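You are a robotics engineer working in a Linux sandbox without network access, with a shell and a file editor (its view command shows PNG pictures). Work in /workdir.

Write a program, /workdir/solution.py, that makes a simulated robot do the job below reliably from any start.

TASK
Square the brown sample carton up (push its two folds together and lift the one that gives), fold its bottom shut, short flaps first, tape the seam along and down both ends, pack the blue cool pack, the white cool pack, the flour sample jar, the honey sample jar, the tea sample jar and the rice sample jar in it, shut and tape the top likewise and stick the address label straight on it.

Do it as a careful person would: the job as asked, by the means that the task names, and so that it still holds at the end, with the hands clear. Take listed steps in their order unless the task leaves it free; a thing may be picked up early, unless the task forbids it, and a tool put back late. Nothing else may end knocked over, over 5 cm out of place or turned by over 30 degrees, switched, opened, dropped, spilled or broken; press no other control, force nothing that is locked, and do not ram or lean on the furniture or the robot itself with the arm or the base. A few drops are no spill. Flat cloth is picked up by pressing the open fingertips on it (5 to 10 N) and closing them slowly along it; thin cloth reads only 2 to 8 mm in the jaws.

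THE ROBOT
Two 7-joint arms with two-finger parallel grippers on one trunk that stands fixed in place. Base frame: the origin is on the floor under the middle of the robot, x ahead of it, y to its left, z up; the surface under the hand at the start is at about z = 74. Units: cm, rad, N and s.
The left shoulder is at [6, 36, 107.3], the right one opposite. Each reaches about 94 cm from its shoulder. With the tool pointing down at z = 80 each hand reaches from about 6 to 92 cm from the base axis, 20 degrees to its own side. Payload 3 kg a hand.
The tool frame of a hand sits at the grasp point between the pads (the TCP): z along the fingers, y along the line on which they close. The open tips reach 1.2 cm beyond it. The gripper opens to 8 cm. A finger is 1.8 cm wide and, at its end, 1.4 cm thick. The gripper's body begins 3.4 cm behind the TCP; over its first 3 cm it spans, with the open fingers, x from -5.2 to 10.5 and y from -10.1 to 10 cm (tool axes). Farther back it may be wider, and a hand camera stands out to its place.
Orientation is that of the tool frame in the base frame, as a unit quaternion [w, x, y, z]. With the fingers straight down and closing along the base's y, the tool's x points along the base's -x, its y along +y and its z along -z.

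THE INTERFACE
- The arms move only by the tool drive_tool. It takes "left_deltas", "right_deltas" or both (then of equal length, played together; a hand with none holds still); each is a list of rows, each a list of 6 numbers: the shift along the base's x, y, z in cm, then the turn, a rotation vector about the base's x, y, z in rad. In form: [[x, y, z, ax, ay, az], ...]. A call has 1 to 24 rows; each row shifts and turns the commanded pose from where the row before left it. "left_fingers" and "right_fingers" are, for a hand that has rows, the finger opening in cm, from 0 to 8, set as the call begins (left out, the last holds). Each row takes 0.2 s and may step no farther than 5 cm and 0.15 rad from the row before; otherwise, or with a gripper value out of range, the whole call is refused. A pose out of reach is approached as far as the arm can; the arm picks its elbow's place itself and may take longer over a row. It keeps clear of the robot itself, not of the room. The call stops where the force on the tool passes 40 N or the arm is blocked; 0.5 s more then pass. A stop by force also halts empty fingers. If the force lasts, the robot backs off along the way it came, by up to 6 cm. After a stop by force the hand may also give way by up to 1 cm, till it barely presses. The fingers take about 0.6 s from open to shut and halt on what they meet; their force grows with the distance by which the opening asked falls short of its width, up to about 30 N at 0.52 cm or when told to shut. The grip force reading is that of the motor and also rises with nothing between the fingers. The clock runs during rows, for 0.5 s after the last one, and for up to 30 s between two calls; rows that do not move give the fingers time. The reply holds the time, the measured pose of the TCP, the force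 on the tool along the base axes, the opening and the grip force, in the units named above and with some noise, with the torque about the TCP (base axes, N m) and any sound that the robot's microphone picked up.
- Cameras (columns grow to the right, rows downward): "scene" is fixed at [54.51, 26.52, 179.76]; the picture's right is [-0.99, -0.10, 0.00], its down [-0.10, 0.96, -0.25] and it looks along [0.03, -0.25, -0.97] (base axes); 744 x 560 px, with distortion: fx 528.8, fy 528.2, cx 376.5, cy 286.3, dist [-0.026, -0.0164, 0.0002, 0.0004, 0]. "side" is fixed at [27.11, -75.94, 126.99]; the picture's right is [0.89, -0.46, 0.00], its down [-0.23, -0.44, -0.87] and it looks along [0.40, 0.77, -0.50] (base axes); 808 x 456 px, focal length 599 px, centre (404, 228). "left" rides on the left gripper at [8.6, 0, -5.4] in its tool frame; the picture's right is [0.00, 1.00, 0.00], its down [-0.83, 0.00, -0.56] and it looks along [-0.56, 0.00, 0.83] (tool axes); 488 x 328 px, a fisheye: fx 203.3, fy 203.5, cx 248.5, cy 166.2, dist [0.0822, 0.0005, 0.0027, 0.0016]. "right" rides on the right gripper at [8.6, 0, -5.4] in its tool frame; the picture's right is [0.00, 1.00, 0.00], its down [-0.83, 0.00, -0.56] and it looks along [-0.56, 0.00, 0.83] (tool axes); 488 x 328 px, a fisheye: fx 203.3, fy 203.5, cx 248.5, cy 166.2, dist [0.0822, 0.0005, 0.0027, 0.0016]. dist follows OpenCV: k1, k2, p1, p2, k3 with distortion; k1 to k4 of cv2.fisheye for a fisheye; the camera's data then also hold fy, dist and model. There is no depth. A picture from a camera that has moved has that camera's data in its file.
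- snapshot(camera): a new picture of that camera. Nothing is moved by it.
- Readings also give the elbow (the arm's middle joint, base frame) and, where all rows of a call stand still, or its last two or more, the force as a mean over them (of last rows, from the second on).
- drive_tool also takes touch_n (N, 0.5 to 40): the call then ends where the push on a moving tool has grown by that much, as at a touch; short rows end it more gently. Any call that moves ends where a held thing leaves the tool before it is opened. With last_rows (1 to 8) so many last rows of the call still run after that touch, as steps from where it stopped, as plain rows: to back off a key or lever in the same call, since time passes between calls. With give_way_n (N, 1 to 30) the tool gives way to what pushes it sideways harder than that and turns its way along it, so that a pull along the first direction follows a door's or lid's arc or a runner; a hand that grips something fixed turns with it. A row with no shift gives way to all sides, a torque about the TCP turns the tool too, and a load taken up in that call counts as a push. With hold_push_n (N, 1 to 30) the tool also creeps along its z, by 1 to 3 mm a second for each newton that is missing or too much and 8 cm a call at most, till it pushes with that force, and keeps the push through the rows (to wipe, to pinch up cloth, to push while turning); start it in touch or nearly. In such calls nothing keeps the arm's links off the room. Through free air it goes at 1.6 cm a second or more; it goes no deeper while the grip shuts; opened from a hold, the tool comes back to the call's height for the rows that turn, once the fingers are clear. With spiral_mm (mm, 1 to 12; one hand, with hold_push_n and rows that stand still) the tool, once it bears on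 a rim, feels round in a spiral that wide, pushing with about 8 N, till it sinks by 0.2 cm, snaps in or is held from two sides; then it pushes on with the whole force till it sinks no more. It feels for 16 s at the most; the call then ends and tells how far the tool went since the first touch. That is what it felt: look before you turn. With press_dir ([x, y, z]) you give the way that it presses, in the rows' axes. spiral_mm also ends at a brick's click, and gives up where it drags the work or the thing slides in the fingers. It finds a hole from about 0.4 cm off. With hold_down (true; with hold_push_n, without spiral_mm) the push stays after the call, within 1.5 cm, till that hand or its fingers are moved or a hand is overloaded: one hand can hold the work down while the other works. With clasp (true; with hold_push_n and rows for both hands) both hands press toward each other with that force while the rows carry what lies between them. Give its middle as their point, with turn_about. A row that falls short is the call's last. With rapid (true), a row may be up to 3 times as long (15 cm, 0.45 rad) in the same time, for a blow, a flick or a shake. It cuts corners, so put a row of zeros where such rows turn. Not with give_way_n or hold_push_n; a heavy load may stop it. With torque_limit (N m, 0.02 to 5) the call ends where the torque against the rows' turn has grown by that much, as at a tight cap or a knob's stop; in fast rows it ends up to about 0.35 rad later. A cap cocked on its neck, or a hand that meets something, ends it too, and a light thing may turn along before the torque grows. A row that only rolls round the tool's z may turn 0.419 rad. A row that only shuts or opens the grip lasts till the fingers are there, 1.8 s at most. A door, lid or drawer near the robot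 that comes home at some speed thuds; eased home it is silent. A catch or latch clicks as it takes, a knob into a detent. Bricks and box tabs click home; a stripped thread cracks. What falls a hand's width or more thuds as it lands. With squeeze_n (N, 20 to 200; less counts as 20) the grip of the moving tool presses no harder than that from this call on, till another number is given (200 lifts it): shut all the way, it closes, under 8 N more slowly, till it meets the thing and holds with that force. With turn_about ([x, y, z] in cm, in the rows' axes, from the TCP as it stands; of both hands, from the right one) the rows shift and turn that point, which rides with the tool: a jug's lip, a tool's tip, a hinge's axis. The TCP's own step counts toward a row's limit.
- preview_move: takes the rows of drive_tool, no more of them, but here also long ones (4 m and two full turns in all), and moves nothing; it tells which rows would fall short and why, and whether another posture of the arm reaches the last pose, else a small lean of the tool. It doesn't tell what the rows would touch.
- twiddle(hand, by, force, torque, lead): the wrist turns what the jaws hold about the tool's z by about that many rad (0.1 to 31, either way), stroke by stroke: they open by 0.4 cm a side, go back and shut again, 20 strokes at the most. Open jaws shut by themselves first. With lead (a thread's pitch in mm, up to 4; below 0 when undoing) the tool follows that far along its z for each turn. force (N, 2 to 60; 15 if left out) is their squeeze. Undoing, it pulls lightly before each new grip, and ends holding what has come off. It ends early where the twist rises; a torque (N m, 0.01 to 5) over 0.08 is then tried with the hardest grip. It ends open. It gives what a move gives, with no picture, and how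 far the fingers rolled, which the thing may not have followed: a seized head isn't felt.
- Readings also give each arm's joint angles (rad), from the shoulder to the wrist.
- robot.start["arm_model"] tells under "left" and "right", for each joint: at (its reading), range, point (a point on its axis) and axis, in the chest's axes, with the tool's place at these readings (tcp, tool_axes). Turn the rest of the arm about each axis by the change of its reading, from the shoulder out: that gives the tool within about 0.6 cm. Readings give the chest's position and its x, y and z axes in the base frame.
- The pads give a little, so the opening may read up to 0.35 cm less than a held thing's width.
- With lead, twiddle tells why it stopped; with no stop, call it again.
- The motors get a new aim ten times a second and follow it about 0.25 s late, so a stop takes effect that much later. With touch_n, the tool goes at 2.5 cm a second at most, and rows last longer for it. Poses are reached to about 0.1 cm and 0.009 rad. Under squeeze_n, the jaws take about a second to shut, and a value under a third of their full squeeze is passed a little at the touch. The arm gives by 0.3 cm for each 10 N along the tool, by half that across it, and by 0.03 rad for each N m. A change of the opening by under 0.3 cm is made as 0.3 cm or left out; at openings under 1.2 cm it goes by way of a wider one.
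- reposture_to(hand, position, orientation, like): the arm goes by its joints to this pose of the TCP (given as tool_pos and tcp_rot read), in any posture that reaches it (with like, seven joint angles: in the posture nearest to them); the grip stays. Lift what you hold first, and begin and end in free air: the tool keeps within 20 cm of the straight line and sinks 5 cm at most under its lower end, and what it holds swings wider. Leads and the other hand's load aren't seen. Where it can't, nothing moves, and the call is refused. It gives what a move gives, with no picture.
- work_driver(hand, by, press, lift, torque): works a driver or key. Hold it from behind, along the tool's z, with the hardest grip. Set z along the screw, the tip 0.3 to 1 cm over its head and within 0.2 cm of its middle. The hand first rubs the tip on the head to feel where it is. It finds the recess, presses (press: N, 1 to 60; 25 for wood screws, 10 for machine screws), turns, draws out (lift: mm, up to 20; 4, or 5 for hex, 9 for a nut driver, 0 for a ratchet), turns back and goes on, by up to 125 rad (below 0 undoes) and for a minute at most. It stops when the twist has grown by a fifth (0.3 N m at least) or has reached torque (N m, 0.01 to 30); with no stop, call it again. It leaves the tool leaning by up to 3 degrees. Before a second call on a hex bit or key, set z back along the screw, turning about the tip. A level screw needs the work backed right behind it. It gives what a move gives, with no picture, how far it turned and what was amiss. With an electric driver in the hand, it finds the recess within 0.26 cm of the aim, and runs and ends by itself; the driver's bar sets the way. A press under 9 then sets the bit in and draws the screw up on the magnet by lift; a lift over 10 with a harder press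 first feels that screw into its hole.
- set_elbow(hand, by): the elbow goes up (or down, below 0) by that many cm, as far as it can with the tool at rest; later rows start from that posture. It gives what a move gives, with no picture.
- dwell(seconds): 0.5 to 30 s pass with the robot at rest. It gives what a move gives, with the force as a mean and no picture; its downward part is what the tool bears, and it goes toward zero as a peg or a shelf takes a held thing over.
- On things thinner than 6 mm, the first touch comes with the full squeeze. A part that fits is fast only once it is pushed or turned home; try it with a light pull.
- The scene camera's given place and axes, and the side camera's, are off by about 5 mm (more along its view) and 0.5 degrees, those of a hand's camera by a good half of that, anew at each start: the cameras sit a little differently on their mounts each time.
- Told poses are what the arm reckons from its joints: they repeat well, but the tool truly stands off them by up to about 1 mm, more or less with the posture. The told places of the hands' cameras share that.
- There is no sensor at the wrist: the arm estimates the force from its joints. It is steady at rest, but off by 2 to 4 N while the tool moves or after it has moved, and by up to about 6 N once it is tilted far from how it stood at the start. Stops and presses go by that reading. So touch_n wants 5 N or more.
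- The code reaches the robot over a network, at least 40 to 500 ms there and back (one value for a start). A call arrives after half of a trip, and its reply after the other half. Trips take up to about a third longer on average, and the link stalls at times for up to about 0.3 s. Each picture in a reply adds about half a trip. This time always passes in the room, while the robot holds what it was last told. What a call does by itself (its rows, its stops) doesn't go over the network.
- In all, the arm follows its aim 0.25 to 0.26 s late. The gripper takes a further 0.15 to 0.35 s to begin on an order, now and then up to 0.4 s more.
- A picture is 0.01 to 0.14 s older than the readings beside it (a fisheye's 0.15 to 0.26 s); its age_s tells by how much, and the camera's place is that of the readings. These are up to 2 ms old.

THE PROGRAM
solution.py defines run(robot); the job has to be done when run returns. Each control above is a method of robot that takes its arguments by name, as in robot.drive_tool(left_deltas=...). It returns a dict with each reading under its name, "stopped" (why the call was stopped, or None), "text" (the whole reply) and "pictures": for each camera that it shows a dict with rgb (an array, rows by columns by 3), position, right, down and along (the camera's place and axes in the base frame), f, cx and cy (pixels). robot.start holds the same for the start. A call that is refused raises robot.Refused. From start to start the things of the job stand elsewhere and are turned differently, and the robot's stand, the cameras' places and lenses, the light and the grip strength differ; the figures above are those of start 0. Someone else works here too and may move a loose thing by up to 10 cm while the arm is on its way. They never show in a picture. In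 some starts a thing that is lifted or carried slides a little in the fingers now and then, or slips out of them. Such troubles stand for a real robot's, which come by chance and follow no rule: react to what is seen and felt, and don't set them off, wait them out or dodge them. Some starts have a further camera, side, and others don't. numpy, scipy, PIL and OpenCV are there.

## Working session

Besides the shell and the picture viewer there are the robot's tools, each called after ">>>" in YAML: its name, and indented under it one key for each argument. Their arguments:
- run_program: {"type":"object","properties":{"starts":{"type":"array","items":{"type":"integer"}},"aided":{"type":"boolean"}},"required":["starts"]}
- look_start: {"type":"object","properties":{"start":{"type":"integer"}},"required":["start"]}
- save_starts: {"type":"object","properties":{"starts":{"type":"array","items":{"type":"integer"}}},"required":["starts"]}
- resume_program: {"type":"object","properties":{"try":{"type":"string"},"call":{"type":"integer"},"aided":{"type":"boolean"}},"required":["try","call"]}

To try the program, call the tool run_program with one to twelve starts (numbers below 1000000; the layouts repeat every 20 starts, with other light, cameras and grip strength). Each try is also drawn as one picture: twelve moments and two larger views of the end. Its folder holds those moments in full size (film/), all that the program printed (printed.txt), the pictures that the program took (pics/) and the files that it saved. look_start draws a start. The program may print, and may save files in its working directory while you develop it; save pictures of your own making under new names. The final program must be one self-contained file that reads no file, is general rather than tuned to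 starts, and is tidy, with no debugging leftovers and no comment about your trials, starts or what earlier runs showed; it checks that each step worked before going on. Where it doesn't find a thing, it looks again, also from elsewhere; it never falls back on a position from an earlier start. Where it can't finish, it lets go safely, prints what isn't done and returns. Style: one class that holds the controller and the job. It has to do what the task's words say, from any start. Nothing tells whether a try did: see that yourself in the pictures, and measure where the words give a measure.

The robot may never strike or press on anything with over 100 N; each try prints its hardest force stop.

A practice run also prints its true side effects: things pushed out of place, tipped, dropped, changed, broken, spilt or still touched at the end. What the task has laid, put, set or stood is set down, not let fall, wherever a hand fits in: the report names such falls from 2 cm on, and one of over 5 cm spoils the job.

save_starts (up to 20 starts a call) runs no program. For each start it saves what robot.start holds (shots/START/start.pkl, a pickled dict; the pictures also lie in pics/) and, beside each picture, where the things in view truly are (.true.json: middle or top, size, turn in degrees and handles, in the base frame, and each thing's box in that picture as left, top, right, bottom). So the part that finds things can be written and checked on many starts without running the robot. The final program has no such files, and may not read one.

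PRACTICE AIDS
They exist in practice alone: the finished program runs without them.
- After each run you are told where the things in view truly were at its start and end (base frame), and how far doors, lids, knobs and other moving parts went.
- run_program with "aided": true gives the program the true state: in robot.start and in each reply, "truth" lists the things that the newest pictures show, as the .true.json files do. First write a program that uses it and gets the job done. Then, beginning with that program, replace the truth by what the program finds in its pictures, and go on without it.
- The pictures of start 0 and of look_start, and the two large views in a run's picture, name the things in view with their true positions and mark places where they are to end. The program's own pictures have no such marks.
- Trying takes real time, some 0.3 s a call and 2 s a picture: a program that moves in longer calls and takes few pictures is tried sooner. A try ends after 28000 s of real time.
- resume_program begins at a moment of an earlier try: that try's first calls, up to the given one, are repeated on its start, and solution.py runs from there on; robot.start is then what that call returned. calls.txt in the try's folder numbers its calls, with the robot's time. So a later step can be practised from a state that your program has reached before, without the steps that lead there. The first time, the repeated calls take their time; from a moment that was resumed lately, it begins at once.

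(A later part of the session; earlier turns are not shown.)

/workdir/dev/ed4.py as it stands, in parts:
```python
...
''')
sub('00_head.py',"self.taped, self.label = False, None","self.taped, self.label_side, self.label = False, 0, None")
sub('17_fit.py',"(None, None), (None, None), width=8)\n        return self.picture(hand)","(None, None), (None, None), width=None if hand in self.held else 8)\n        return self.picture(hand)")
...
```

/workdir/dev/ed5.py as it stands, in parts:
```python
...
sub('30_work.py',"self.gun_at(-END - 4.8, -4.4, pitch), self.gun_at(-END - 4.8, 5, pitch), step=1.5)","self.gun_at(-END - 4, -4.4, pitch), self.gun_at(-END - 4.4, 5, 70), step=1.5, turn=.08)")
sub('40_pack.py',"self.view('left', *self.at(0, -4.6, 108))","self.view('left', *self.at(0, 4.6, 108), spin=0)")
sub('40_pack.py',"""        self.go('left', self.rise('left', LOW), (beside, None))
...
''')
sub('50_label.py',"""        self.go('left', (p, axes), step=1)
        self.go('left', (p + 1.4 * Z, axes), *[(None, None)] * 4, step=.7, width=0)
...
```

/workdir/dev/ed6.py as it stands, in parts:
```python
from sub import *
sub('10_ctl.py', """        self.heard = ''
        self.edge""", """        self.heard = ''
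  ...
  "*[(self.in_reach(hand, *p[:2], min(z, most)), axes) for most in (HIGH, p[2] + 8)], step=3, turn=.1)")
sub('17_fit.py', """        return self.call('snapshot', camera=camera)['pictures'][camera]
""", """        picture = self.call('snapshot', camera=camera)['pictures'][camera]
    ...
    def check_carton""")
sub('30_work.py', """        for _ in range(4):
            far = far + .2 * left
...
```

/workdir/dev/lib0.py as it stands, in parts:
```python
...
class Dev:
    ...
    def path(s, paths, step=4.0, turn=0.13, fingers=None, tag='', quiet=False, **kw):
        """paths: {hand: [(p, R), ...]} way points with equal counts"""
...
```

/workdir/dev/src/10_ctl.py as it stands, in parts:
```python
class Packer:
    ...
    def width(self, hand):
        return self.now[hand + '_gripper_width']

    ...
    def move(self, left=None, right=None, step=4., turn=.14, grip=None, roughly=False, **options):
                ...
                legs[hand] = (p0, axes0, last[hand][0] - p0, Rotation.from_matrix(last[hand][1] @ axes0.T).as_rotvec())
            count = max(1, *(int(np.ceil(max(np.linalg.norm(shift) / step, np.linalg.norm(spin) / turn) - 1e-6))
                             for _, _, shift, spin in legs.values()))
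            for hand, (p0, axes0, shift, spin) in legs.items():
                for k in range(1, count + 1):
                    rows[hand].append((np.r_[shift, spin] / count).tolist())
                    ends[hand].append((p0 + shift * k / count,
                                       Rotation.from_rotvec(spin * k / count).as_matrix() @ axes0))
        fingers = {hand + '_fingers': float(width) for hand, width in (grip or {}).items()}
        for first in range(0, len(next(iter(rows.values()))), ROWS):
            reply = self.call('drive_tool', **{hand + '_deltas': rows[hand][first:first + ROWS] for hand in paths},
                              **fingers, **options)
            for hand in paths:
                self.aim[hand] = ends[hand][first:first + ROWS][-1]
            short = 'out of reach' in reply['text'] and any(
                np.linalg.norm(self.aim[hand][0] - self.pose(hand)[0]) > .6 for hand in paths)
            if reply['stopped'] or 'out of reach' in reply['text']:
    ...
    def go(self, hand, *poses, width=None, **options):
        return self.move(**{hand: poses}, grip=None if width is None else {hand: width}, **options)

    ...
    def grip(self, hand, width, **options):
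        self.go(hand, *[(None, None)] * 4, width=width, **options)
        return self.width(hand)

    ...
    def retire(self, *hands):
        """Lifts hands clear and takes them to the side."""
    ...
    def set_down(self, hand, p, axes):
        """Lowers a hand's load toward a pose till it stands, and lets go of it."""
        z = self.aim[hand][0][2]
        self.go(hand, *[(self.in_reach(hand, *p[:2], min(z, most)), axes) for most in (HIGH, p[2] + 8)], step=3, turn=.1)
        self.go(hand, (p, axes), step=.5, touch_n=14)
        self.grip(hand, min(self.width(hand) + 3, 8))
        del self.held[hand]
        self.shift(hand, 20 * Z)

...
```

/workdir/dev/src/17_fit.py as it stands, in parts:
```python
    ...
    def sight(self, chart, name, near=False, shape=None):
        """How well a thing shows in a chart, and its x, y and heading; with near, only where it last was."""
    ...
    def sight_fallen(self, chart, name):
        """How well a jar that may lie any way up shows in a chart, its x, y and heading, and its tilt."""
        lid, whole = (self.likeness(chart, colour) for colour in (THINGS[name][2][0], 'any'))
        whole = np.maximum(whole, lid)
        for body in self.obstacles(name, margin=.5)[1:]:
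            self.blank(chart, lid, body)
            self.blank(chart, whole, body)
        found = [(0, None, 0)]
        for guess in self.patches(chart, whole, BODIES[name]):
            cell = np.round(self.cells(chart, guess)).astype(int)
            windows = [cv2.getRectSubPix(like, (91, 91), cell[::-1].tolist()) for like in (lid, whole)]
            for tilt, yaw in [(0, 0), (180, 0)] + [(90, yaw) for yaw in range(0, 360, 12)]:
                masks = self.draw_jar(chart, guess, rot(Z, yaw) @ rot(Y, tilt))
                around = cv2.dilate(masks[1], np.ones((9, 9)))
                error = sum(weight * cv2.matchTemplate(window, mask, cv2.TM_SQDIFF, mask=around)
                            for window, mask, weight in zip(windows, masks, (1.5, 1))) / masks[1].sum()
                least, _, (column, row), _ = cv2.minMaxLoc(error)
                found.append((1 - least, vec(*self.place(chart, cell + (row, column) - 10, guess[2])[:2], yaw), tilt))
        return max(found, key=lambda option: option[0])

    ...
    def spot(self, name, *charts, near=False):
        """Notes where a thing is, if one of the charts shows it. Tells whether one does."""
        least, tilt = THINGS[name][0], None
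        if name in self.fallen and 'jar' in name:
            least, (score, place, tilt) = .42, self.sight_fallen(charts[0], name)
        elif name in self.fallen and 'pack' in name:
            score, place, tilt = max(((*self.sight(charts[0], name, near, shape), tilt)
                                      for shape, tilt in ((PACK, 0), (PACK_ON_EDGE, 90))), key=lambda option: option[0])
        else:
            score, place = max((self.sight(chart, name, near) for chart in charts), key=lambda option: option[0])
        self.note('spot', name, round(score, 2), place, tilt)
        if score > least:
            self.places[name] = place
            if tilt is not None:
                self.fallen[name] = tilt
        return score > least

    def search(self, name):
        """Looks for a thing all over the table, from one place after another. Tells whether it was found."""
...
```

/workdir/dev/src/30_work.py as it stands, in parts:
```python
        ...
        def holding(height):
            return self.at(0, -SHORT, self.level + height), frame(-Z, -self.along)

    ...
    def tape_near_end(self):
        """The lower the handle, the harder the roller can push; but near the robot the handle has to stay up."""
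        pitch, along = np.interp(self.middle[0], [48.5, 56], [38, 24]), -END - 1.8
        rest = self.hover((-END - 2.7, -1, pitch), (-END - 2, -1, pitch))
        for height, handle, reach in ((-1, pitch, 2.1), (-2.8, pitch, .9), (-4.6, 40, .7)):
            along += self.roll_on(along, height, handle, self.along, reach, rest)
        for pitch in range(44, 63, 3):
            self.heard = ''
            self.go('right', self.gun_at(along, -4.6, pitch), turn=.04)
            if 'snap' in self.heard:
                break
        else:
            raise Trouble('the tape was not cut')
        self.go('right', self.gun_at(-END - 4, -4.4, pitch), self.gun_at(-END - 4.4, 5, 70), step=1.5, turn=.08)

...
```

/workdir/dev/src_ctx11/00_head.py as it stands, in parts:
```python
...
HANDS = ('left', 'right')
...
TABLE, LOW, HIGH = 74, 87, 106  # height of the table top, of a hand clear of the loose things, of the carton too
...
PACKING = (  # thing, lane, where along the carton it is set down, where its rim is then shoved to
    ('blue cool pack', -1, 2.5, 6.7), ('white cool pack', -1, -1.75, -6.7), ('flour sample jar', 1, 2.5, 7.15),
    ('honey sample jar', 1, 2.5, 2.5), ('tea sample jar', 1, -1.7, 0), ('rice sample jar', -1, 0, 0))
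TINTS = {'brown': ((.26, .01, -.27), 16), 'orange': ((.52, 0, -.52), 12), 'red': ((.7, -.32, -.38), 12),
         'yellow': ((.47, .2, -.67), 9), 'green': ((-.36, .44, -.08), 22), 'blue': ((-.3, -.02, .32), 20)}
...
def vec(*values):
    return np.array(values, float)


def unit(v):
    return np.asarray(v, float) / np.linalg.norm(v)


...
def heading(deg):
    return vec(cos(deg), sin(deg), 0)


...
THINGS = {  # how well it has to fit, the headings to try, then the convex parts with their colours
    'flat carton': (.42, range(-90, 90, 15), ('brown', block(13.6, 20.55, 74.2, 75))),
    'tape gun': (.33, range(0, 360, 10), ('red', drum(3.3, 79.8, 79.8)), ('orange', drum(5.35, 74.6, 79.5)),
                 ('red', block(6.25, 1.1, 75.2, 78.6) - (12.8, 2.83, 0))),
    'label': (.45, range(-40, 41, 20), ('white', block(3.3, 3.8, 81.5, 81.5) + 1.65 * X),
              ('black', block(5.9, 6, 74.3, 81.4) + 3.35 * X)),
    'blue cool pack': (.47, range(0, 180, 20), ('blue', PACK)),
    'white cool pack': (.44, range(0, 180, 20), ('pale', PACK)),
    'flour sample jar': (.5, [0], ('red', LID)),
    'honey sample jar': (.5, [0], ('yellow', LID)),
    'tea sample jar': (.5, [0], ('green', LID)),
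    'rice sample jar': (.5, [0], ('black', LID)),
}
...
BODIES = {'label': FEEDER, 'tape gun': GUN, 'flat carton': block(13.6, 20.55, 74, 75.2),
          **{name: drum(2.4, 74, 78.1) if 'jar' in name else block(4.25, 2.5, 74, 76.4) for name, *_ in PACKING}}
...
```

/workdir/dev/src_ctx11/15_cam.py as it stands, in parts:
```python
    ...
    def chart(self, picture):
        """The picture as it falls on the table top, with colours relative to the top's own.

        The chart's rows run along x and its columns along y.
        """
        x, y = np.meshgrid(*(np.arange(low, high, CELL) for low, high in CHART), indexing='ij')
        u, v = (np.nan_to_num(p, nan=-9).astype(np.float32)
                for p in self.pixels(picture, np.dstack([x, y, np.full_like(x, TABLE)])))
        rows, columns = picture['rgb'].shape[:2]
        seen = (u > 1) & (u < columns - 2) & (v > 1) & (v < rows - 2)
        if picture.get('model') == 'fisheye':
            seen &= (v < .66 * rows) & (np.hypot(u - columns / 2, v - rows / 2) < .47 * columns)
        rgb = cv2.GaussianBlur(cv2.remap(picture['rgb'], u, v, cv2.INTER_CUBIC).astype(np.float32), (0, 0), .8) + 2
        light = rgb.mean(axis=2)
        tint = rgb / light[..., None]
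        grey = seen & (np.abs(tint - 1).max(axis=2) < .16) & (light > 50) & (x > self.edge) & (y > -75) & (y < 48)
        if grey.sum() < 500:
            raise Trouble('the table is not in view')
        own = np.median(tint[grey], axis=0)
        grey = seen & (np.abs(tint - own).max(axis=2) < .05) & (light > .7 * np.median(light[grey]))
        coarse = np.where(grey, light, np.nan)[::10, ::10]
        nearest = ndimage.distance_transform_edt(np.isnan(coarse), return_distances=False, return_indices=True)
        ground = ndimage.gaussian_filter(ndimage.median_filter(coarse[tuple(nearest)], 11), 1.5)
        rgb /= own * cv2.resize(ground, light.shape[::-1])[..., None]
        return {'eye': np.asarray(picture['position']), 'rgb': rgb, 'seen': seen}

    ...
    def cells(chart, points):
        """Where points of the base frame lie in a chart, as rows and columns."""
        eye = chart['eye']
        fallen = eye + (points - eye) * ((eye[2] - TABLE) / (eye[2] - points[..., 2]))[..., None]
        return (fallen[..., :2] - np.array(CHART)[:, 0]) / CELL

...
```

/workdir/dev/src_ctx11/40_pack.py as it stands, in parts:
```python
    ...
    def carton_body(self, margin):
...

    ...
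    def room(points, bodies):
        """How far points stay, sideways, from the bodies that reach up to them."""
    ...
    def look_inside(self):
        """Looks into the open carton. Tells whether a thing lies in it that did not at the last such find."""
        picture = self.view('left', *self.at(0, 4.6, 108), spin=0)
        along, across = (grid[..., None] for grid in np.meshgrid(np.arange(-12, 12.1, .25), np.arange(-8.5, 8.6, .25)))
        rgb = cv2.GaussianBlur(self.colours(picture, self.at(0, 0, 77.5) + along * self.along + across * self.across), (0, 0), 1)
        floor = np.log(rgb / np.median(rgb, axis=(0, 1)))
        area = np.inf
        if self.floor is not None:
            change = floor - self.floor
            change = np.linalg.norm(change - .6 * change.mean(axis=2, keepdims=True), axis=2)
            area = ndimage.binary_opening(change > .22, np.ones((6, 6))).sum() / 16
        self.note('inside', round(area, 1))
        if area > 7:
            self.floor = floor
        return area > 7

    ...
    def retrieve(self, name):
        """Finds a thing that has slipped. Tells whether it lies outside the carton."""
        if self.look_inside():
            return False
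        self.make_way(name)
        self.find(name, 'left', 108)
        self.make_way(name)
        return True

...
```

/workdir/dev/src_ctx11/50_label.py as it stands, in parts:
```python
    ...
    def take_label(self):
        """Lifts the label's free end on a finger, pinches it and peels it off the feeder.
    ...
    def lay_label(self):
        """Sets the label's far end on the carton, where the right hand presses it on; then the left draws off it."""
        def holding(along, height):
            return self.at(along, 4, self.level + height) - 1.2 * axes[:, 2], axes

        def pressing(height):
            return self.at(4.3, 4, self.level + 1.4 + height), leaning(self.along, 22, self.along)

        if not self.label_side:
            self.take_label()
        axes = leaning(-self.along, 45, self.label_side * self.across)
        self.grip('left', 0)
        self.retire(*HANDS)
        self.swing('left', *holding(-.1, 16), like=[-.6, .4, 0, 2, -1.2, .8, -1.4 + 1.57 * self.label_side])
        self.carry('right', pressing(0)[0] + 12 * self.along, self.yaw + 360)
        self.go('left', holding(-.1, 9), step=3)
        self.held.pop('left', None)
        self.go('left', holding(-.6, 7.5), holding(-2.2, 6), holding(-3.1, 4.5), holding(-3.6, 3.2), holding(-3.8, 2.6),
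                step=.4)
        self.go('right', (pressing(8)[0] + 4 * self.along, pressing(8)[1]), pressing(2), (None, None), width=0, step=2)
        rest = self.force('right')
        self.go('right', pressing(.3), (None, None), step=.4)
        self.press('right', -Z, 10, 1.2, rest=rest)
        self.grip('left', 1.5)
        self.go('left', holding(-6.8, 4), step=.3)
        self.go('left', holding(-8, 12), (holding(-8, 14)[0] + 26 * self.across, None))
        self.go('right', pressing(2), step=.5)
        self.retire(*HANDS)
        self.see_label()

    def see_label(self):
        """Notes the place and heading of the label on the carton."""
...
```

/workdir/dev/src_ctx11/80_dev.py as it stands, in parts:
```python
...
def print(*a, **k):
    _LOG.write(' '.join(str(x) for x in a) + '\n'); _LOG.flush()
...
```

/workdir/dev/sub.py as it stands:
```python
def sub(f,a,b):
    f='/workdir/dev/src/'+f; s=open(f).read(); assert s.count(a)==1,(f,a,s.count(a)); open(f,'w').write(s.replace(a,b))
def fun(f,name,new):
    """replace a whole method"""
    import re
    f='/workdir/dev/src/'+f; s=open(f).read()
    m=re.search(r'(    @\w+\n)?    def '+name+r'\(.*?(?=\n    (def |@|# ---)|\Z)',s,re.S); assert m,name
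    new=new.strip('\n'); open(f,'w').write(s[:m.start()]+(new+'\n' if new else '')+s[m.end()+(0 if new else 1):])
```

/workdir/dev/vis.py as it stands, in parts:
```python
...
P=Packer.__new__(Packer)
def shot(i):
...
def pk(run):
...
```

```bash
cd /workdir/dev; cat > /tmp/idx2.py <<'E'
import glob,pickle,numpy as np,re
for f in sorted(glob.glob('/workdir/runs/*/*left*.pkl')):
    try: d=pickle.load(open(f,'rb'))
    except Exception: continue
    if not isinstance(d,dict) or not d.get('truth'): continue
    o={t['name'][:4]:t.get('tilt',0) for t in d['truth'] if ('jar' in t['name'] or 'pack' in t['name']) and t.get('tilt',0)>20 and t['centre'][1]>-6 and t['centre'][2]<78}
    if o: print(f[14:-9],o,'table' in d,end='; ')
E
python3 /tmp/idx2.py | cut -c1-2200
cat > /tmp/tint.py <<'E'
import sys; sys.path.insert(0,'/workdir/dev')
from vis import *
I=pickle.load(open('/tmp/idx.pkl','rb')); S={}
for f,T,p,w in I:
    if '/06' not in f or w<7: continue
    d=pickle.load(open(f,'rb')); P.edge,P.wall=d['table']
    near={n:t for n,t in T.items() if t[1]<5 and t[0][1]>-1 and np.hypot(t[0][0]-p[0],t[0][1]-p[1])<14}
    if not near or p[1]<-5: continue
    ch=P.chart(d['pic'])
    for n,t in near.items():
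        c=np.round(P.cells(ch,vec(*t[0][:2],78.1 if 'jar' in n else 76.4))).astype(int); s=np.s_[c[0]-3:c[0]+4,c[1]-3:c[1]+4]
        if ch['seen'][s].all() and ch['seen'][s].size: S.setdefault(n,[]).append(np.median(ch['rgb'][s].reshape(-1,3),0))
for n,v in S.items():
    v=np.array(v); l=v.mean(1); t=v/l[:,None]-1; col={'bl':'blue','fl':'red','ho':'yellow','te':'green'}.get(n[:2])
    o=f'{n} {len(v)} light {np.percentile(l,[0,2,50,98,100])}'
    if col: own=vec(*TINTS[col][0]); sh=t@unit(own); o+=f' ratio {np.percentile(sh/np.linalg.norm(own),[0,2,10,50,100])} off {np.percentile(np.degrees(np.arccos(sh/np.linalg.norm(t,axis=1))),[50,98,100])}'
    else: o+=f' strength {np.percentile(np.linalg.norm(t,axis=1),[50,98,100])}'
    print(o)
E
echo; python3 /tmp/tint.py
```

```text
054_start10/281_pack {'whit': 180} False; 054_start10/285_pack {'whit': 180} False; 054_start10/290_pack {'whit': 180} False; 054_start10/295_pack {'whit': 180} False; 055_start5/025_exp {'flou': 87} False; 056_start5/023_exp {'flou': 87} False; 056_start5/035_exp {'flou': 87, 'hone': 87} False; 056_start5/047_exp {'flou': 87, 'hone': 87, 'tea ': 87} False; 056_start5/059_exp {'flou': 87, 'hone': 87, 'tea ': 87, 'rice': 87} False; 056_start5/062_exp {'flou': 87, 'hone': 87, 'tea ': 87, 'rice': 87} False; 056_start5/065_exp {'flou': 87, 'hone': 87, 'tea ': 87, 'rice': 87} False; 056_start5/080_exp {'flou': 180, 'hone': 87, 'tea ': 87, 'rice': 87} False; 056_start5/092_exp {'flou': 180, 'hone': 180, 'tea ': 87, 'rice': 87} False; 056_start5/173_exp {'flou': 87, 'hone': 87, 'tea ': 87, 'rice': 87} False; 056_start5/176_exp {'flou': 87, 'hone': 87, 'tea ': 87, 'rice': 87} False; 056_start5/179_exp {'flou': 87, 'hone': 87, 'tea ': 87, 'rice': 87} False; 056_start5/194_exp {'hone': 87, 'tea ': 87, 'rice':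 87} False; 056_start5/206_exp {'tea ': 87, 'rice': 87} False; 056_start5/209_exp {'tea ': 87, 'rice': 87} False; 056_start5/212_exp {'tea ': 87, 'rice': 87} False; 057_start10/576_label {'whit': 90} True; 057_start10/600_label {'whit': 90} True; 057_start10/607_label {'whit': 90} True; 069_start122/393_tea {'tea ': 87} True; 069_start122/397_tea {'tea ': 87} True; 069_start122/401_tea {'tea ': 87} True; 069_start122/405_tea {'tea ': 87} True; 069_start122/425_tea {'tea ': 87} True; 069_start122/428_tea {'tea ': 87} True; 069_start122/431_tea {'tea ': 87} True; 069_start122/434_tea {'tea ': 87} True; 069_start122/437_tea {'tea ': 87} True; 069_start122/456_tea {'tea ': 87} True; 069_start122/459_tea {'tea ': 87} True; 069_start122/462_tea {'tea ': 87} True; 069_start122/465_tea {'tea ': 87} True; 069_start122/468_tea {'tea ': 87} True; 069_start122/487_tea {'tea ': 87} True; 069_start122/490_tea {'tea ': 87} True; 069_start122/493_tea {'tea ': 87} True; 069_start122/496_tea {'tea ': 87} True; 069_start122/499_tea {'tea ': 87} True; 069_start122/518_tea {'tea ': 87} True; 069_start122/521_tea {'tea ': 87} True; 069_start122/524_tea {'tea ': 87} True; 069_start122/527_t

blue cool pack 106 light [0.99 0.99 1.09 1.31 1.35] ratio [0.42 0.46 0.52 0.77 0.94] off [nan nan nan]
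white cool pack 129 light [1.08 1.1  1.19 1.36 1.42] strength [0.12 0.17 0.18]
tea sample jar 137 light [0.52 0.54 0.62 0.77 0.77] ratio [0.54 0.55 0.6  0.85 1.14] off [nan nan nan]
rice sample jar 178 light [0.28 0.29 0.39 0.56 0.57] strength [0.03 0.05 0.05]
flour sample jar 61 light [0.65 0.66 0.71 0.87 0.89] ratio [0.64 0.68 0.69 0.88 1.12] off [nan nan nan]
honey sample jar 135 light [0.85 0.86 0.94 1.08 1.09] ratio [0.65 0.68 0.72 0.89 1.07] off [0.52 1.43 1.9 ]/tmp/tint.py:16: RuntimeWarning: invalid value encountered in arccos
  if col: own=vec(*TINTS[col][0]); sh=t@unit(own); o+=f' ratio {np.percentile(sh/np.linalg.norm(own),[0,2,10,50,100])} off {np.percentile(np.degrees(np.arccos(sh/np.linalg.norm(t,axis=1))),[50,98,100])}'
```

```bash
cd /workdir/dev; cat > /tmp/ev.py <<'E'
import sys; sys.path.insert(0,'/workdir/dev')
from vis import *
from multiprocessing import Pool
cv2.setNumThreads(1)
I=[x for x in pickle.load(open('/tmp/idx.pkl','rb')) if '/06' in x[0] and x[3]>7 and x[2][1]>-5 and not ('069_start122' in x[0] and '_tea_' in x[0] and int(x[0].split('/')[-1][:3])>380)]
names=[n for n,*_ in PACKING if n.split()[0] in sys.argv[1]]
def job(x):
    f,T,p,w=x; d=pickle.load(open(f,'rb')); P.edge,P.wall=d['table']; P.back=95; P.places=d['places']; P.middle,P.yaw,P.level=d['box']
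    if 'label' not in P.places:
        for t in d['truth']:
            if t['name']=='address label': P.places={'label':vec(*(vec(*t['centre'])-.75*heading(t['yaw']+90))[:2],t['yaw']+90)}
    ch=P.chart(d['pic']); o=[]
    for n in names:
        s,q=P.sight(ch,n); t=T.get(n); there=t is not None and t[0][1]>-3
        e=np.hypot(q[0]-t[0][0],q[1]-t[0][1]) if there and q is not None else 99
        close=there and np.hypot(t[0][0]-p[0],t[0][1]-p[1])<8
        o.append((n,s,e,close,f[14:-9],q))
    return o
if __name__=='__main__':
    R=[r for o in Pool(2).map(job,I[::int(sys.argv[2])]) for r in o]
    for n in names:
        good=sorted((round(s,2),f) for m,s,e,c,f,q in R if m==n and c); bad=sorted(((round(s,2),f,q[:2].round().tolist()) for m,s,e,c,f,q in R if m==n and e>2.5 and q is not None),reverse=True)
        print(n,THINGS[n][0],'close',len(good),[float(g[0]) for g in good[:8]],good[0][1],'err',np.percentile([e for m,s,e,c,f,q in R if m==n and c],[50,95,100]),'\n    false',[(float(a),b,c) for a,b,c in bad[:3]])
E
time python3 /tmp/ev.py "blue white flour honey tea rice" 2
```

```text
blue cool pack 0.47 close 30 [0.75, 0.77, 0.81, 0.81, 0.82, 0.82, 0.83, 0.83] 068_start102/254_blue err [0.44 0.63 0.68] 
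    false [(0.26, '069_start134/017_survey', [40.0, 27.0]), (0.07, '069_start135/291_white', [79.0, 38.0]), (0.07, '068_start107/290_white', [70.0, 35.0])]
white cool pack 0.44 close 43 [0.53, 0.55, 0.56, 0.58, 0.62, 0.62, 0.62, 0.63] 068_start101/274_white err [0.25 0.69 0.84] 
    false [(0.46, '061_start106/259_blue', [25.0, 19.0]), (0.45, '068_start103/276_blue', [32.0, 20.0]), (0.45, '068_start102/368_tea', [90.0, -17.0])]
flour sample jar 0.5 close 21 [0.64, 0.73, 0.77, 0.78, 0.79, 0.8, 0.8, 0.8] 065_start115/339_flour err [0.24 0.54 0.61] 
    false [(0.8, '065_start111/345_flour', [40.0, -4.0]), (0.33, '065_start111/008_survey', [64.0, -45.0]), (0.31, '068_start111/008_survey', [64.0, -45.0])]
honey sample jar 0.5 close 33 [0.52, 0.56, 0.67, 0.68, 0.72, 0.73, 0.73, 0.73] 069_start125/365_honey err [0.27 0.47 0.66] 
    false [(0.04, '068_start101/274_white', [51.0, 14.0])]
tea sample jar 0.5 close 28 [0.53, 0.59, 0.64, 0.65, 0.66, 0.66, 0.68, 0.69] 068_start102/368_tea err [0.2  0.61 0.77] 
    false []
rice sample jar 0.5 close 41 [0.5, 0.53, 0.53, 0.58, 0.61, 0.65, 0.65, 0.66] 068_start110/008_survey err [0.26 0.7  0.84] 
    false [(0.44, '069_start136/309_white', [56.0, 32.0]), (0.44, '061_start116/272_white', [56.0, 32.0]), (0.42, '068_start110/291_white', [58.0, 26.0])]
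real	1m11.975s
user	2m18.413s
sys	0m3.110s
```

```bash
cd /workdir/dev; cat > ed7.py <<'E'
from sub import *
sub('10_ctl.py', "{hand + '_fingers': float(width) for hand", "{hand + '_fingers': min(float(width), 8) for hand")
sub('10_ctl.py', "self.grip(hand, min(self.width(hand) + 3, 8))", "self.grip(hand, self.width(hand) + 3)")
sub('15_cam.py', """        grey = seen & (np.abs(tint - 1).max(axis=2) < .16) & (light > 50) & (x > self.edge) & (y > -75) & (y < 48)
""", """        top = seen & (x > self.edge + 1) & (y > -75) & (y < self.wall - 1)
        grey = top & (np.abs(tint - 1).max(axis=2) < .16) & (light > 50)
""")
sub('15_cam.py', "grey = seen & (np.abs(tint - own)", "grey = top & (np.abs(tint - own)")
sub('00_head.py', "'blue cool pack': (.47,", "'blue cool pack': (.35,")
sub('00_head.py', "'flour sample jar': (.5,", "'flour sample jar': (.4,")
sub('00_head.py', "'honey sample jar': (.5,", "'honey sample jar': (.37,")
sub('00_head.py', "'tea sample jar': (.5,", "'tea sample jar': (.37,")
sub('00_head.py', "'rice sample jar': (.5,", "'rice sample jar': (.46,")
sub('17_fit.py', "        whole = np.maximum(whole, lid)\n", "        lid = np.minimum(1.5 * lid, 1)\n        whole = ndimage.grey_closing(np.maximum(whole, lid), 7)\n")
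sub('17_fit.py', "np.ones((9, 9)))", "np.ones((13, 13)))")
E
python3 ed7.py; cat > /tmp/ev2.py <<'E'
import sys,re; sys.path.insert(0,'/workdir/dev')
from vis import *
from multiprocessing import Pool
cv2.setNumThreads(1)
F=[f for f in sorted(glob.glob('/workdir/runs/05[56]*/[0-9]*left*.pkl'))]+sorted(glob.glob('/workdir/runs/069_start122/*_tea_left.pkl'))[:12]+[x[0] for x in pickle.load(open('/tmp/idx.pkl','rb')) if re.search('06[89].*_(flour|honey|tea|rice)_',x[0]) and x[2][1]>0 and 'start122' not in x[0]][::3]
def job(f):
    d=pickle.load(open(f,'rb')); P.edge,P.wall=d.get('table',(37,55)); P.back=95; P.middle,P.yaw,P.level=d['box']; p=d['read']['left_tool_pos']
    T={t['name']:t for t in d['truth']}; P.places=dict(d.get('places',{}))
    if d['read']['left_gripper_width']<7: return []
    for n,t in T.items():
        if n in BODIES: P.places[n]=vec(*t['centre'][:2],t['yaw']+90)
    if 'address label' in T: t=T['address label']; P.places['label']=vec(*(vec(*t['centre'])-.75*heading(t['yaw']+90))[:2],t['yaw']+90)
    ch=P.chart(d['pic']); o=[]
    for n,t in T.items():
        if 'jar' in n and t['centre'][1]>-3 and np.hypot(t['centre'][0]-p[0],t['centre'][1]-p[1])<(20 if t['tilt']>20 else 8):
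            s0,_=P.sight(ch,n); s,q,tilt=P.sight_fallen(ch,n); e=np.hypot(q[0]-t['centre'][0],q[1]-t['centre'][1]) if q is not None else 99
            o.append((n[:4],t['tilt'],round(s0,2),round(s,2),tilt,round(e,1),f[14:-9]))
    return o
if __name__=='__main__':
    R=[r for o in Pool(2).map(job,F) for r in o]
    for n in ('flou','hone','tea ','rice'):
        for lo,hi,k in ((0,20,0),(60,120,90),(150,181,180)):
            Q=[r for r in R if r[0]==n and lo<=r[1]<hi]
            if Q: print(n,k,len(Q),'upright score',min(r[2] for r in Q),max(r[2] for r in Q),'fallen',min(r[3] for r in Q),max(r[3] for r in Q),'wrong',[(float(r[3]),r[4],float(r[5]),r[6]) for r in Q if r[4]!=k or r[5]>1.2][:5])
E
time python3 /tmp/ev2.py
```

```text
flou 0 9 upright score 0.67 0.83 fallen 0.6 0.83 wrong []
flou 90 7 upright score 0.24 0.53 fallen 0.59 0.73 wrong []
flou 180 2 upright score 0.11 0.51 fallen 0.67 0.76 wrong []
hone 0 9 upright score 0.73 0.85 fallen 0.67 0.83 wrong []
hone 90 2 upright score 0.3 0.44 fallen 0.74 0.75 wrong []
tea  0 14 upright score 0.45 0.82 fallen 0.64 0.87 wrong []
tea  90 18 upright score 0.2 0.39 fallen 0.63 0.8 wrong []
rice 0 9 upright score 0.66 0.77 fallen 0.38 0.72 wrong []
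rice 90 8 upright score 0.29 0.57 fallen 0.47 0.67 wrong []
real	0m30.845s
user	0m54.577s
sys	0m1.100s
```

```bash
cd /workdir/dev; cat > /tmp/ev3.py <<'E'
import sys,re; sys.path.insert(0,'/workdir/dev')
from vis import *
from multiprocessing import Pool
cv2.setNumThreads(1)
F=[x[0] for x in pickle.load(open('/tmp/idx.pkl','rb')) if re.search('06[189].*_(honey|tea|rice)_',x[0]) and x[2][1]>0 and 'start122' not in x[0]]+[f for f in glob.glob('/workdir/runs/06[89]*/*_label_left.pkl')][::3]
def job(f):
    d=pickle.load(open(f,'rb')); P.edge,P.wall=d['table']; P.back=75; P.middle,P.yaw,P.level=d['box']; P.places=dict(d['places'])
    if d['read']['left_gripper_width']<7: return (0,)
    ch=P.chart(d['pic']); s,q,t=P.sight_fallen(ch,'flour sample jar')
    return round(float(s),2),f[14:-9],None if q is None else q.round().tolist(),t
if __name__=='__main__':
    R=sorted(Pool(2).map(job,F),key=lambda r:-r[0]); print(len(R),R[:7])
E
time python3 /tmp/ev3.py; python3 /tmp/ev.py "white rice" 2
```

```text
130 [(0.79, '061_start114/357_tea', [55.0, 15.0, 0.0], 180), (0.78, '068_start107/374_tea', [51.0, 28.0, 0.0], 180), (0.65, '068_start103/393_honey', [49.0, 16.0, 0.0], 180), (0.62, '069_start126/367_honey', [55.0, 2.0, 0.0], 180), (0.48, '069_start126/570_label', [46.0, 6.0, 0.0], 180), (0.4, '061_start112/391_rice', [74.0, 23.0, 0.0], 180), (0.38, '061_start115/390_tea', [67.0, 61.0, 0.0], 180)]
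white cool pack 0.44 close 43 [0.53, 0.55, 0.55, 0.58, 0.62, 0.62, 0.63, 0.65] 068_start101/274_white err [0.27 0.69 0.79] 
    false [(0.47, '061_start104/357_tea', [36.0, -14.0]), (0.45, '068_start102/368_tea', [90.0, -17.0]), (0.43, '069_start126/008_survey', [74.0, -2.0])]
rice sample jar 0.46 close 41 [0.5, 0.53, 0.54, 0.58, 0.61, 0.65, 0.65, 0.66] 068_start110/008_survey err [0.25 0.72 0.84] 
    false [(0.45, '068_start110/291_white', [58.0, 26.0]), (0.44, '069_start136/309_white', [56.0, 32.0]), (0.44, '061_start116/272_white', [56.0, 32.0])]
real	0m34.663s
user	1m4.059s
sys	0m1.855s
```

```bash
cd /workdir/dev; python3 - <<'E'
import pickle,glob,numpy as np
for f in ('061_start114/357_tea','068_start107/374_tea','068_start103/393_honey','069_start126/367_honey','069_start126/570_label'):
    d=pickle.load(open(f'/workdir/runs/{f}_left.pkl','rb'))
    print(f,[(t['name'][:4],t['centre'][:2],np.round(d['places'].get(t['name'],[0,0])[:2],1).tolist()) for t in d['truth'] if 'jar' in t['name'] and t['centre'][1]>-3])
E
```

```text
061_start114/357_tea [('tea ', [54.6, 15.2], [45.1, 16.8]), ('rice', [42.4, 39.9], [42.5, 40.0])]
068_start107/374_tea [('tea ', [51.7, 27.9], [47.4, 34.5]), ('rice', [74.1, 6.7], [73.6, 7.3])]
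068_start103/393_honey [('hone', [49.7, 15.8], [41.3, 15.4]), ('tea ', [50.7, 9.7], [50.4, 9.8]), ('rice', [37.0, 36.2], [36.9, 36.1])]
069_start126/367_honey [('hone', [44.6, 6.3], [44.5, 6.7]), ('tea ', [28.9, 12.4], [28.8, 12.4]), ('rice', [32.7, 22.1], [32.7, 21.9])]
069_start126/570_label []
```

```bash
cd /workdir/dev; cat > ed8.py <<'E'
from sub import *
sub('17_fit.py', "found.append((1 - least, vec(", "found.append((1 - least - .1 * (tilt == 180), vec(")
sub('17_fit.py', "least, (score, place, tilt) = .42,", "least, (score, place, tilt) = .37,")
sub('40_pack.py', """        if area > 7:
            self.floor = floor
        return area > 7""", """        if area > 11:
            self.floor = floor
        return area > 11""")
sub('40_pack.py', """        if self.look_inside():
            return False
        self.make_way""", """        if self.room(vec((*self.places[name][:2], TABLE)), [self.carton_body(0)]) < 8 and self.look_inside():
            return False
        self.make_way""")
sub('50_label.py', "(holding(-8, 14)[0] + 26 * self.across, None))", "(holding(-8, 14)[0] + vec(6, 24, 0), None))")
sub('30_work.py', "np.interp(self.middle[0], [48.5, 56], [38, 24])", "np.interp(self.middle[0], [48.5, 55.5, 57], [38, 32, 25])")
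E
python3 ed8.py; ./b notruth budget=1300 from=069_start126:label
```

```text
resume 069_start126 call 559
```

>>> resume_program:
  try: "069_start126"
  call: 559
  aided: true

```text
start 126: the program ran to its end; ended at 1728 s after 223 calls; force stops 0; side effects: none; picture: runs/070_start126/film.png
truly, at the start (base frame, cm): brown sample carton middle [43.0, -12.3, 74.2], turned -84.0 degrees; blue cool pack middle [53.6, 31.8, 75.2], turned -148.0 degrees; brown sample carton inside top [38.6, -12.7, 82.8], turned -84.0 degrees; white cool pack middle [35.4, 30.0, 75.2], turned -103.0 degrees; flour sample jar middle [29.1, 2.9, 76.0], turned 32.0 degrees; honey sample jar middle [44.6, 6.3, 76.0], turned -131.0 degrees; tea sample jar middle [28.9, 12.4, 76.0], turned 73.0 degrees; rice sample jar middle [32.7, 22.1, 76.0], turned 178.0 degrees; address label middle [56.3, 14.7, 81.5], turned -92.0 degrees; label feeder middle [58.9, 14.6, 77.7], turned -92.0 degrees; leaflet middle [77.1, -18.9, 87.3], turned -98.0 degrees; brown sample carton back top flap middle [54.1, -28.2, 75.2], turned to 0.0 degrees (shut 90.0, open 0.0); brown sample carton front top flap middle [52.4, -11.3, 74.2], turned to 0.0 degrees (shut 90.0, open 0.0); brown sample carton left top flap middle [51.6, -7.8, 74.9], turned to 0.0 degrees (shut 90.0, open 0.0); brown sample carton back wall middle [44.8, -29.2, 75.2], turned to 178.0 degrees (shut 90.0, open 0.0); brown sample carton right top flap middle [54.1, -31.7, 74.5], turned to -0.0 degrees (shut 90.0, open 0.0)
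truly, at the end (base frame, cm): brown sample carton middle [46.1, -1.9, 79.2], turned 20.0 degrees; address label middle [47.9, -5.9, 84.5], turned -70.0 degrees; red tape gun middle [48.2, -53.9, 76.9], turned -3.0 degrees; label feeder middle [59.0, 14.6, 77.7], turned -92.0 degrees; brown sample carton back top flap middle [50.5, -14.2, 84.4], turned to 89.3 degrees (shut 90.0, open 0.0); brown sample carton front top flap middle [47.6, -6.0, 84.3], turned to 90.1 degrees (shut 90.0, open 0.0); brown sample carton back wall middle [52.0, -18.3, 79.2], turned to 89.7 degrees (shut 90.0, open 0.0); brown sample carton left top flap middle [41.6, -12.8, 83.9], turned to 89.8 degrees (shut 90.0, open 0.0); brown sample carton right top flap middle [56.4, -7.3, 83.9], turned to 89.8 degrees (shut 90.0, open 0.0)
truly, parts that move: brown sample carton back top flap turns from 90 (shut) to 0 (open) degrees: 0 at the start, -7.4 to 90.3 on the way, 89.3 at the end; brown sample carton front top flap turns from 90 (shut) to 0 (open) degrees: 0 at the start, -0.9 to 90.3 on the way, 90.1 at the end; brown sample carton left top flap turns from 90 (shut) to 0 (open) degrees: 0 at the start, -1.5 to 118 on the way, 89.8 at the end; brown sample carton back wall turns from 90 (shut) to 0 (open) degrees: 178 at the start, 45.7 to 178 on the way, 89.7 at the end; brown sample carton right top flap turns from 90 (shut) to 0 (open) degrees: -0 at the start, -1.4 to 116 on the way, 89.8 at the end; brown sample carton right wall turns from 90 (shut) to 0 (open) degrees: 2 at the start, 2 to 134.3 on the way, 90.3 at the end; brown sample carton right bottom flap turns from 90 (shut) to 0 (open) degrees: -0 at the start, -0 to 147.7 on the way, 89.7 at the end; brown sample carton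 back bottom flap turns from 90 (shut) to 0 (open) degrees: 0 at the start, 0 to 90.3 on the way, 90 at the end
```

```bash
cd /workdir/dev; ./lq 070_start126 label 160 | grep -v MOVED | sed -n '19,46p'; grep -c Mishap ../runs/070_start126/log.txt; grep "Mishap\|TROUBLE" ../runs/070_start126/log.txt | uniq -c
```

```text
576 L[51.0,14.9,84.0] F[-3,0,6] w0.0g26
577 L[50.1,14.9,85.7] F[0,0,0] w0.0g25
578 L[45.2,15.1,100.7] F[0,-2,-2] w0.0g25
579 L[45.2,15.0,106.1] F[0,0,-1] w0.0g26
580 L[43.4,14.8,110.1] F[-1,-2,2] w0.0g26 R[48.0,-48.0,110.0] F[0,0,-1] w8.0
581 L[43.4,14.7,110.0] F[-1,-2,1] w0.0g26
   note spot label 0.27 [54.8 15.  -2.5] None err [12.2  0.3 -2.5] 
583 L[43.4,14.7,110.0] F[-1,-2,1] w0.0g26
584 L[48.0,28.0,110.1] F[-1,-2,1] w0.0g26 R[48.0,-48.0,110.0] F[-1,-2,-2] w8.0
585 L[46.4,-6.9,101.5] F[0,1,0] w0.0g26 R[48.0,-48.0,110.0] F[0,0,0] w8.0
586 L[46.4,-6.8,101.5] F[0,-1,0] w0.0g26 R[62.6,-0.9,106.0] F[0,0,-1] w8.0
587 L[46.4,-6.7,94.4] F[0,1,1] w0.0g26
588 L[43.0,-7.9,88.0] F[1,2,-1] w0.0g26
589 R[51.4,-5.0,88.0] F[-2,1,0] w0.0g20
590 R[51.4,-4.9,86.3] F[-1,2,0] w0.0g21
591 R[51.4,-4.9,86.1] F[-1,1,0] w0.0g21
592 R[51.4,-4.9,86.0] F[-2,1,5] w0.0g20
593 R[51.4,-4.9,86.0] F[-2,1,6] w0.0g20
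594 R[51.4,-4.9,86.0] F[-4,1,9] w0.0g20
595 R[51.4,-4.9,86.0] F[-4,-1,11] w0.0g20
596 L[42.9,-7.9,88.0] F[0,0,0] w1.5
597 L[40.2,-9.0,89.4] F[0,0,-1] w1.5
598 L[40.0,-5.5,97.8] F[1,0,-1] w1.5 | left hand out of reach,approached as far as the arm can: row 5 (row 5: the arm would meet the other arm; short by 3.1 cm 
Mishap: a pose is out of reach
599 L[40.0,-5.6,97.8] F[1,-1,-1] w1.5 R[51.5,-4.9,86.0] F[-4,0,11] w0.0g20
600 R[51.5,-4.9,86.0] F[-1,2,1] w2.5
601 R[52.4,-4.6,88.3] F[-1,0,0] w2.5
602 L[40.0,-5.6,97.8] F[1,-1,-1] w2.5
6
      6 Mishap: a pose is out of reach
      1 TROUBLE a pose is out of reach
```

```bash
cd /workdir/dev; cat > ed9.py <<'E'
from sub import *
sub('50_label.py', """        self.go('left', holding(-8, 12), (holding(-8, 14)[0] + vec(6, 24, 0), None))
        self.go('right', pressing(2), step=.5)
        self.retire(*HANDS)
""", """        self.go('left', holding(-8, 6), (holding(-8, 6)[0] + 15 * self.across, None), roughly=True)
        self.go('right', pressing(2), step=.5)
        self.retire('right')
""")
sub('50_label.py', """            self.take_label()
        axes""", """            self.take_label()
        elif 'left' not in self.held:
            with suppress(Trouble):
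                return self.see_label()
        axes""")
E
python3 ed9.py; ./b notruth budget=1300 from=069_start126:label
```

```text
resume 069_start126 call 559
```

>>> resume_program:
  try: "069_start126"
  call: 559

```text
start 126: the program ran to its end; ended at 1415 s after 77 calls; force stops 0; side effects: none; picture: runs/071_start126/film.png
truly, at the start (base frame, cm): brown sample carton middle [43.0, -12.3, 74.2], turned -84.0 degrees; blue cool pack middle [53.6, 31.8, 75.2], turned -148.0 degrees; brown sample carton inside top [38.6, -12.7, 82.8], turned -84.0 degrees; white cool pack middle [35.4, 30.0, 75.2], turned -103.0 degrees; flour sample jar middle [29.1, 2.9, 76.0], turned 32.0 degrees; honey sample jar middle [44.6, 6.3, 76.0], turned -131.0 degrees; tea sample jar middle [28.9, 12.4, 76.0], turned 73.0 degrees; rice sample jar middle [32.7, 22.1, 76.0], turned 178.0 degrees; address label middle [56.3, 14.7, 81.5], turned -92.0 degrees; label feeder middle [58.9, 14.6, 77.7], turned -92.0 degrees; leaflet middle [77.1, -18.9, 87.3], turned -98.0 degrees; brown sample carton back top flap middle [54.1, -28.2, 75.2], turned to 0.0 degrees (shut 90.0, open 0.0); brown sample carton front top flap middle [52.4, -11.3, 74.2], turned to 0.0 degrees (shut 90.0, open 0.0); brown sample carton left top flap middle [51.6, -7.8, 74.9], turned to 0.0 degrees (shut 90.0, open 0.0); brown sample carton back wall middle [44.8, -29.2, 75.2], turned to 178.0 degrees (shut 90.0, open 0.0); brown sample carton right top flap middle [54.1, -31.7, 74.5], turned to -0.0 degrees (shut 90.0, open 0.0)
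truly, at the end (base frame, cm): brown sample carton middle [46.2, -2.1, 79.2], turned 20.0 degrees; address label middle [47.5, -6.4, 84.5], turned -70.0 degrees; red tape gun middle [48.2, -53.9, 76.9], turned -3.0 degrees; label feeder middle [58.9, 14.6, 77.7], turned -92.0 degrees; brown sample carton back top flap middle [50.5, -14.4, 84.3], turned to 89.7 degrees (shut 90.0, open 0.0); brown sample carton front top flap middle [47.6, -6.1, 84.3], turned to 90.1 degrees (shut 90.0, open 0.0); brown sample carton back wall middle [52.0, -18.4, 79.2], turned to 89.8 degrees (shut 90.0, open 0.0); brown sample carton left top flap middle [41.7, -13.0, 83.9], turned to 89.8 degrees (shut 90.0, open 0.0); brown sample carton right top flap middle [56.5, -7.6, 83.9], turned to 89.8 degrees (shut 90.0, open 0.0)
truly, parts that move: brown sample carton back top flap turns from 90 (shut) to 0 (open) degrees: 0 at the start, 0 to 90 on the way, 89.7 at the end; brown sample carton front top flap turns from 90 (shut) to 0 (open) degrees: 0 at the start, 0 to 90.2 on the way, 90.1 at the end; brown sample carton left top flap turns from 90 (shut) to 0 (open) degrees: 0 at the start, 0 to 89.9 on the way, 89.8 at the end; brown sample carton back wall turns from 90 (shut) to 0 (open) degrees: 178 at the start, 89.8 to 178 on the way, 89.8 at the end; brown sample carton right top flap turns from 90 (shut) to 0 (open) degrees: -0 at the start, -0 to 89.9 on the way, 89.8 at the end; brown sample carton right wall turns from 90 (shut) to 0 (open) degrees: 90.2 at the start, 90.2 to 90.2 on the way, 90.2 at the end; brown sample carton left wall turns from 90 (shut) to 0 (open) degrees: 90.2 at the start, 90.2 to 90.2 on the way, 90.2 at the end
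```

```bash
cd /workdir/dev; ./lq 071_start126 label 160 | grep -v MOVED | sed -n '40,52p'; grep "Mishap\|TROUBLE\|note label" ../runs/071_start126/log.txt | uniq -c
```

```text
597 L[34.0,4.7,91.4] F[0,-1,-2] w1.5 
598 R[51.4,-5.0,88.0] F[0,0,1] w0.0g20 
599 R[51.4,-5.0,110.0] F[1,0,-1] w0.0g20 
600 L[34.0,4.7,91.4] F[0,0,-2] w1.5 R[48.0,-48.0,110.0] F[0,1,0] w0.0g20 
601 L[34.0,4.7,110.0] F[-1,-1,-2] w1.5 
602 L[48.0,28.0,110.0] F[0,-1,0] w1.5 R[48.0,-48.0,110.0] F[0,1,-1] w0.0g20 
603 L[47.9,28.0,110.0] F[1,-1,0] w1.5 R[32.7,-16.0,108.6] F[1,1,1] w0.0g21 
604 R[32.8,-16.1,108.6] F[-1,1,0] w8.0 
606 L[47.9,28.0,110.0] F[0,-1,-1] w1.5 R[64.7,-4.4,108.6] F[0,0,-2] w8.0 
607 R[64.7,-4.5,108.6] F[0,-1,-1] w8.0 
   note carton 0.66 [ 0.31  0.03 -0.48]
609 R[64.7,-4.4,110.0] F[0,-2,-1] w8.0 
610 L[47.9,27.9,110.0] F[1,-1,0] w1.5 R[47.9,-48.0,110.0] F[0,-2,-1] w8.0 
      1    note label 0.71 [ 0.12  4.03 -0.2 ]
      1    note label 0.7 [ 0.14  3.99 -0.05]
```

```bash
cd /workdir/dev; ./b final; python3 -m pyflakes ../solution.py 2>&1 | head; wc -l ../solution.py; awk 'length>120{print FILENAME":"FNR": "$0}' src/[0-6]*.py | grep -v "self.note" | cut -c5-; python3 - <<'E'
import ast
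t=ast.parse(open('/workdir/solution.py').read())
print([n.name for n in ast.walk(t) if isinstance(n,ast.FunctionDef) and not ast.get_docstring(n) and n.end_lineno-n.lineno>7 and n.col_offset<=4])
src=open('/workdir/solution.py').read()
import re
print('unused',[n.name for n in ast.walk(t) if isinstance(n,ast.FunctionDef) and len(re.findall(r'\b'+n.name+r'\b',src))<2])
E
```

```text
python3.13: No module named pyflakes
1537 ../solution.py
10_ctl.py:50:         """Drives the hands through equally many poses; None in a pose keeps that part. Tells whether a touch ended it."""
10_ctl.py:174:         for point, axis, change in zip(np.array(model['point']), np.array(model['axis']), joints - np.array(model['at'])):
10_ctl.py:189:         self.go(hand, *[(self.in_reach(hand, *p[:2], min(z, most)), axes) for most in (HIGH, p[2] + 8)], step=3, turn=.1)
17_fit.py:37:         """Finds, from guesses on, the x, y and heading at which convex parts fit their likenesses best, and how well."""
17_fit.py:63:         return [p for p in places if self.edge + 1 < p[0] < (95 if p[1] > 15 else min(self.back, 95)) and p[1] < self.wall][:6]
17_fit.py:101:                 found.append((1 - least - .1 * (tilt == 180), vec(*self.place(chart, cell + (row, column) - 10, guess[2])[:2], yaw), tilt))
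17_fit.py:210:         self.tape_place = vec(x, LANE + np.interp(x, [48.5, 58], [10, 0]), TABLE)  # the gun has to pass the right shoulder
17_fit.py:230:             fits = [self.fit(chart, [(self.likeness(chart, 'brown'), body)], guesses) for chart in map(self.chart, pictures)]
30_work.py:109:                 angle = 180 - np.degrees(np.arcsin(min(1, (edge(self.pose('right'))[2] - base + .35 * cos(angle)) / 17)))
30_work.py:253:         self.both([(pincher(0, 10, 10), holder(-1.2, 16)), (pincher(0, 5), holder(-1.2, 5))], grip={'left': 4, 'right': 8})
30_work.py:359:         if self.middle is not None and self.room(self.underside(*self.on_handle(place), 6), [self.carton_body(0)]) < 1.5:
30_work.py:395:         return self.with_gun(vec(self.middle[0] - 5, -53, 79.8 + .08 * roll), rot(self.along, roll) @ frame(-Z, -self.along))
30_work.py:486:         """The stretches of the seam that show no tape in the pictures from before and behind. Tape is redder than card."""
40_pack.py:41:             p = vec(x, y, 76.4 if tilt else 77.8) if 'jar' in name else vec(x, y, 77.8 if tilt else 76.1) + .9 * heading(way)
40_pack.py:127:         place = max((vec(6, 36, way + turn) + reach * heading(way) for reach in range(42, 57, 2) for way in range(-48, 1, 4)
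40_pack.py:136:         self.go('left', (p - 3 * axes[:, 2] + 2 * Z, None), (p + 18 * Z, None), (p + 29 * Z, frame(-Z, heading(place[2]))))
40_pack.py:143:         rgb = cv2.GaussianBlur(self.colours(picture, self.at(0, 0, 77.5) + along * self.along + across * self.across), (0, 0), 1)
40_pack.py:208:         stacked = self.go('left', self.inside(lane, spot, low + 2), self.inside(lane, spot, low + .5), step=.5, touch_n=10)
40_pack.py:217:         self.go('left', self.inside(lane, 0, 84), self.inside(lane, 0, 86, True), self.inside(lane, 0, 100, True), step=3)
40_pack.py:226:         blocked = self.go('left', self.inside(lane, behind, z), self.inside(lane, rim - np.sign(rim) * (opening / 2 + 1.4), z),
['__init__', 'lay_gun', 'tape_top', 'run']
unused ['__init__']
```

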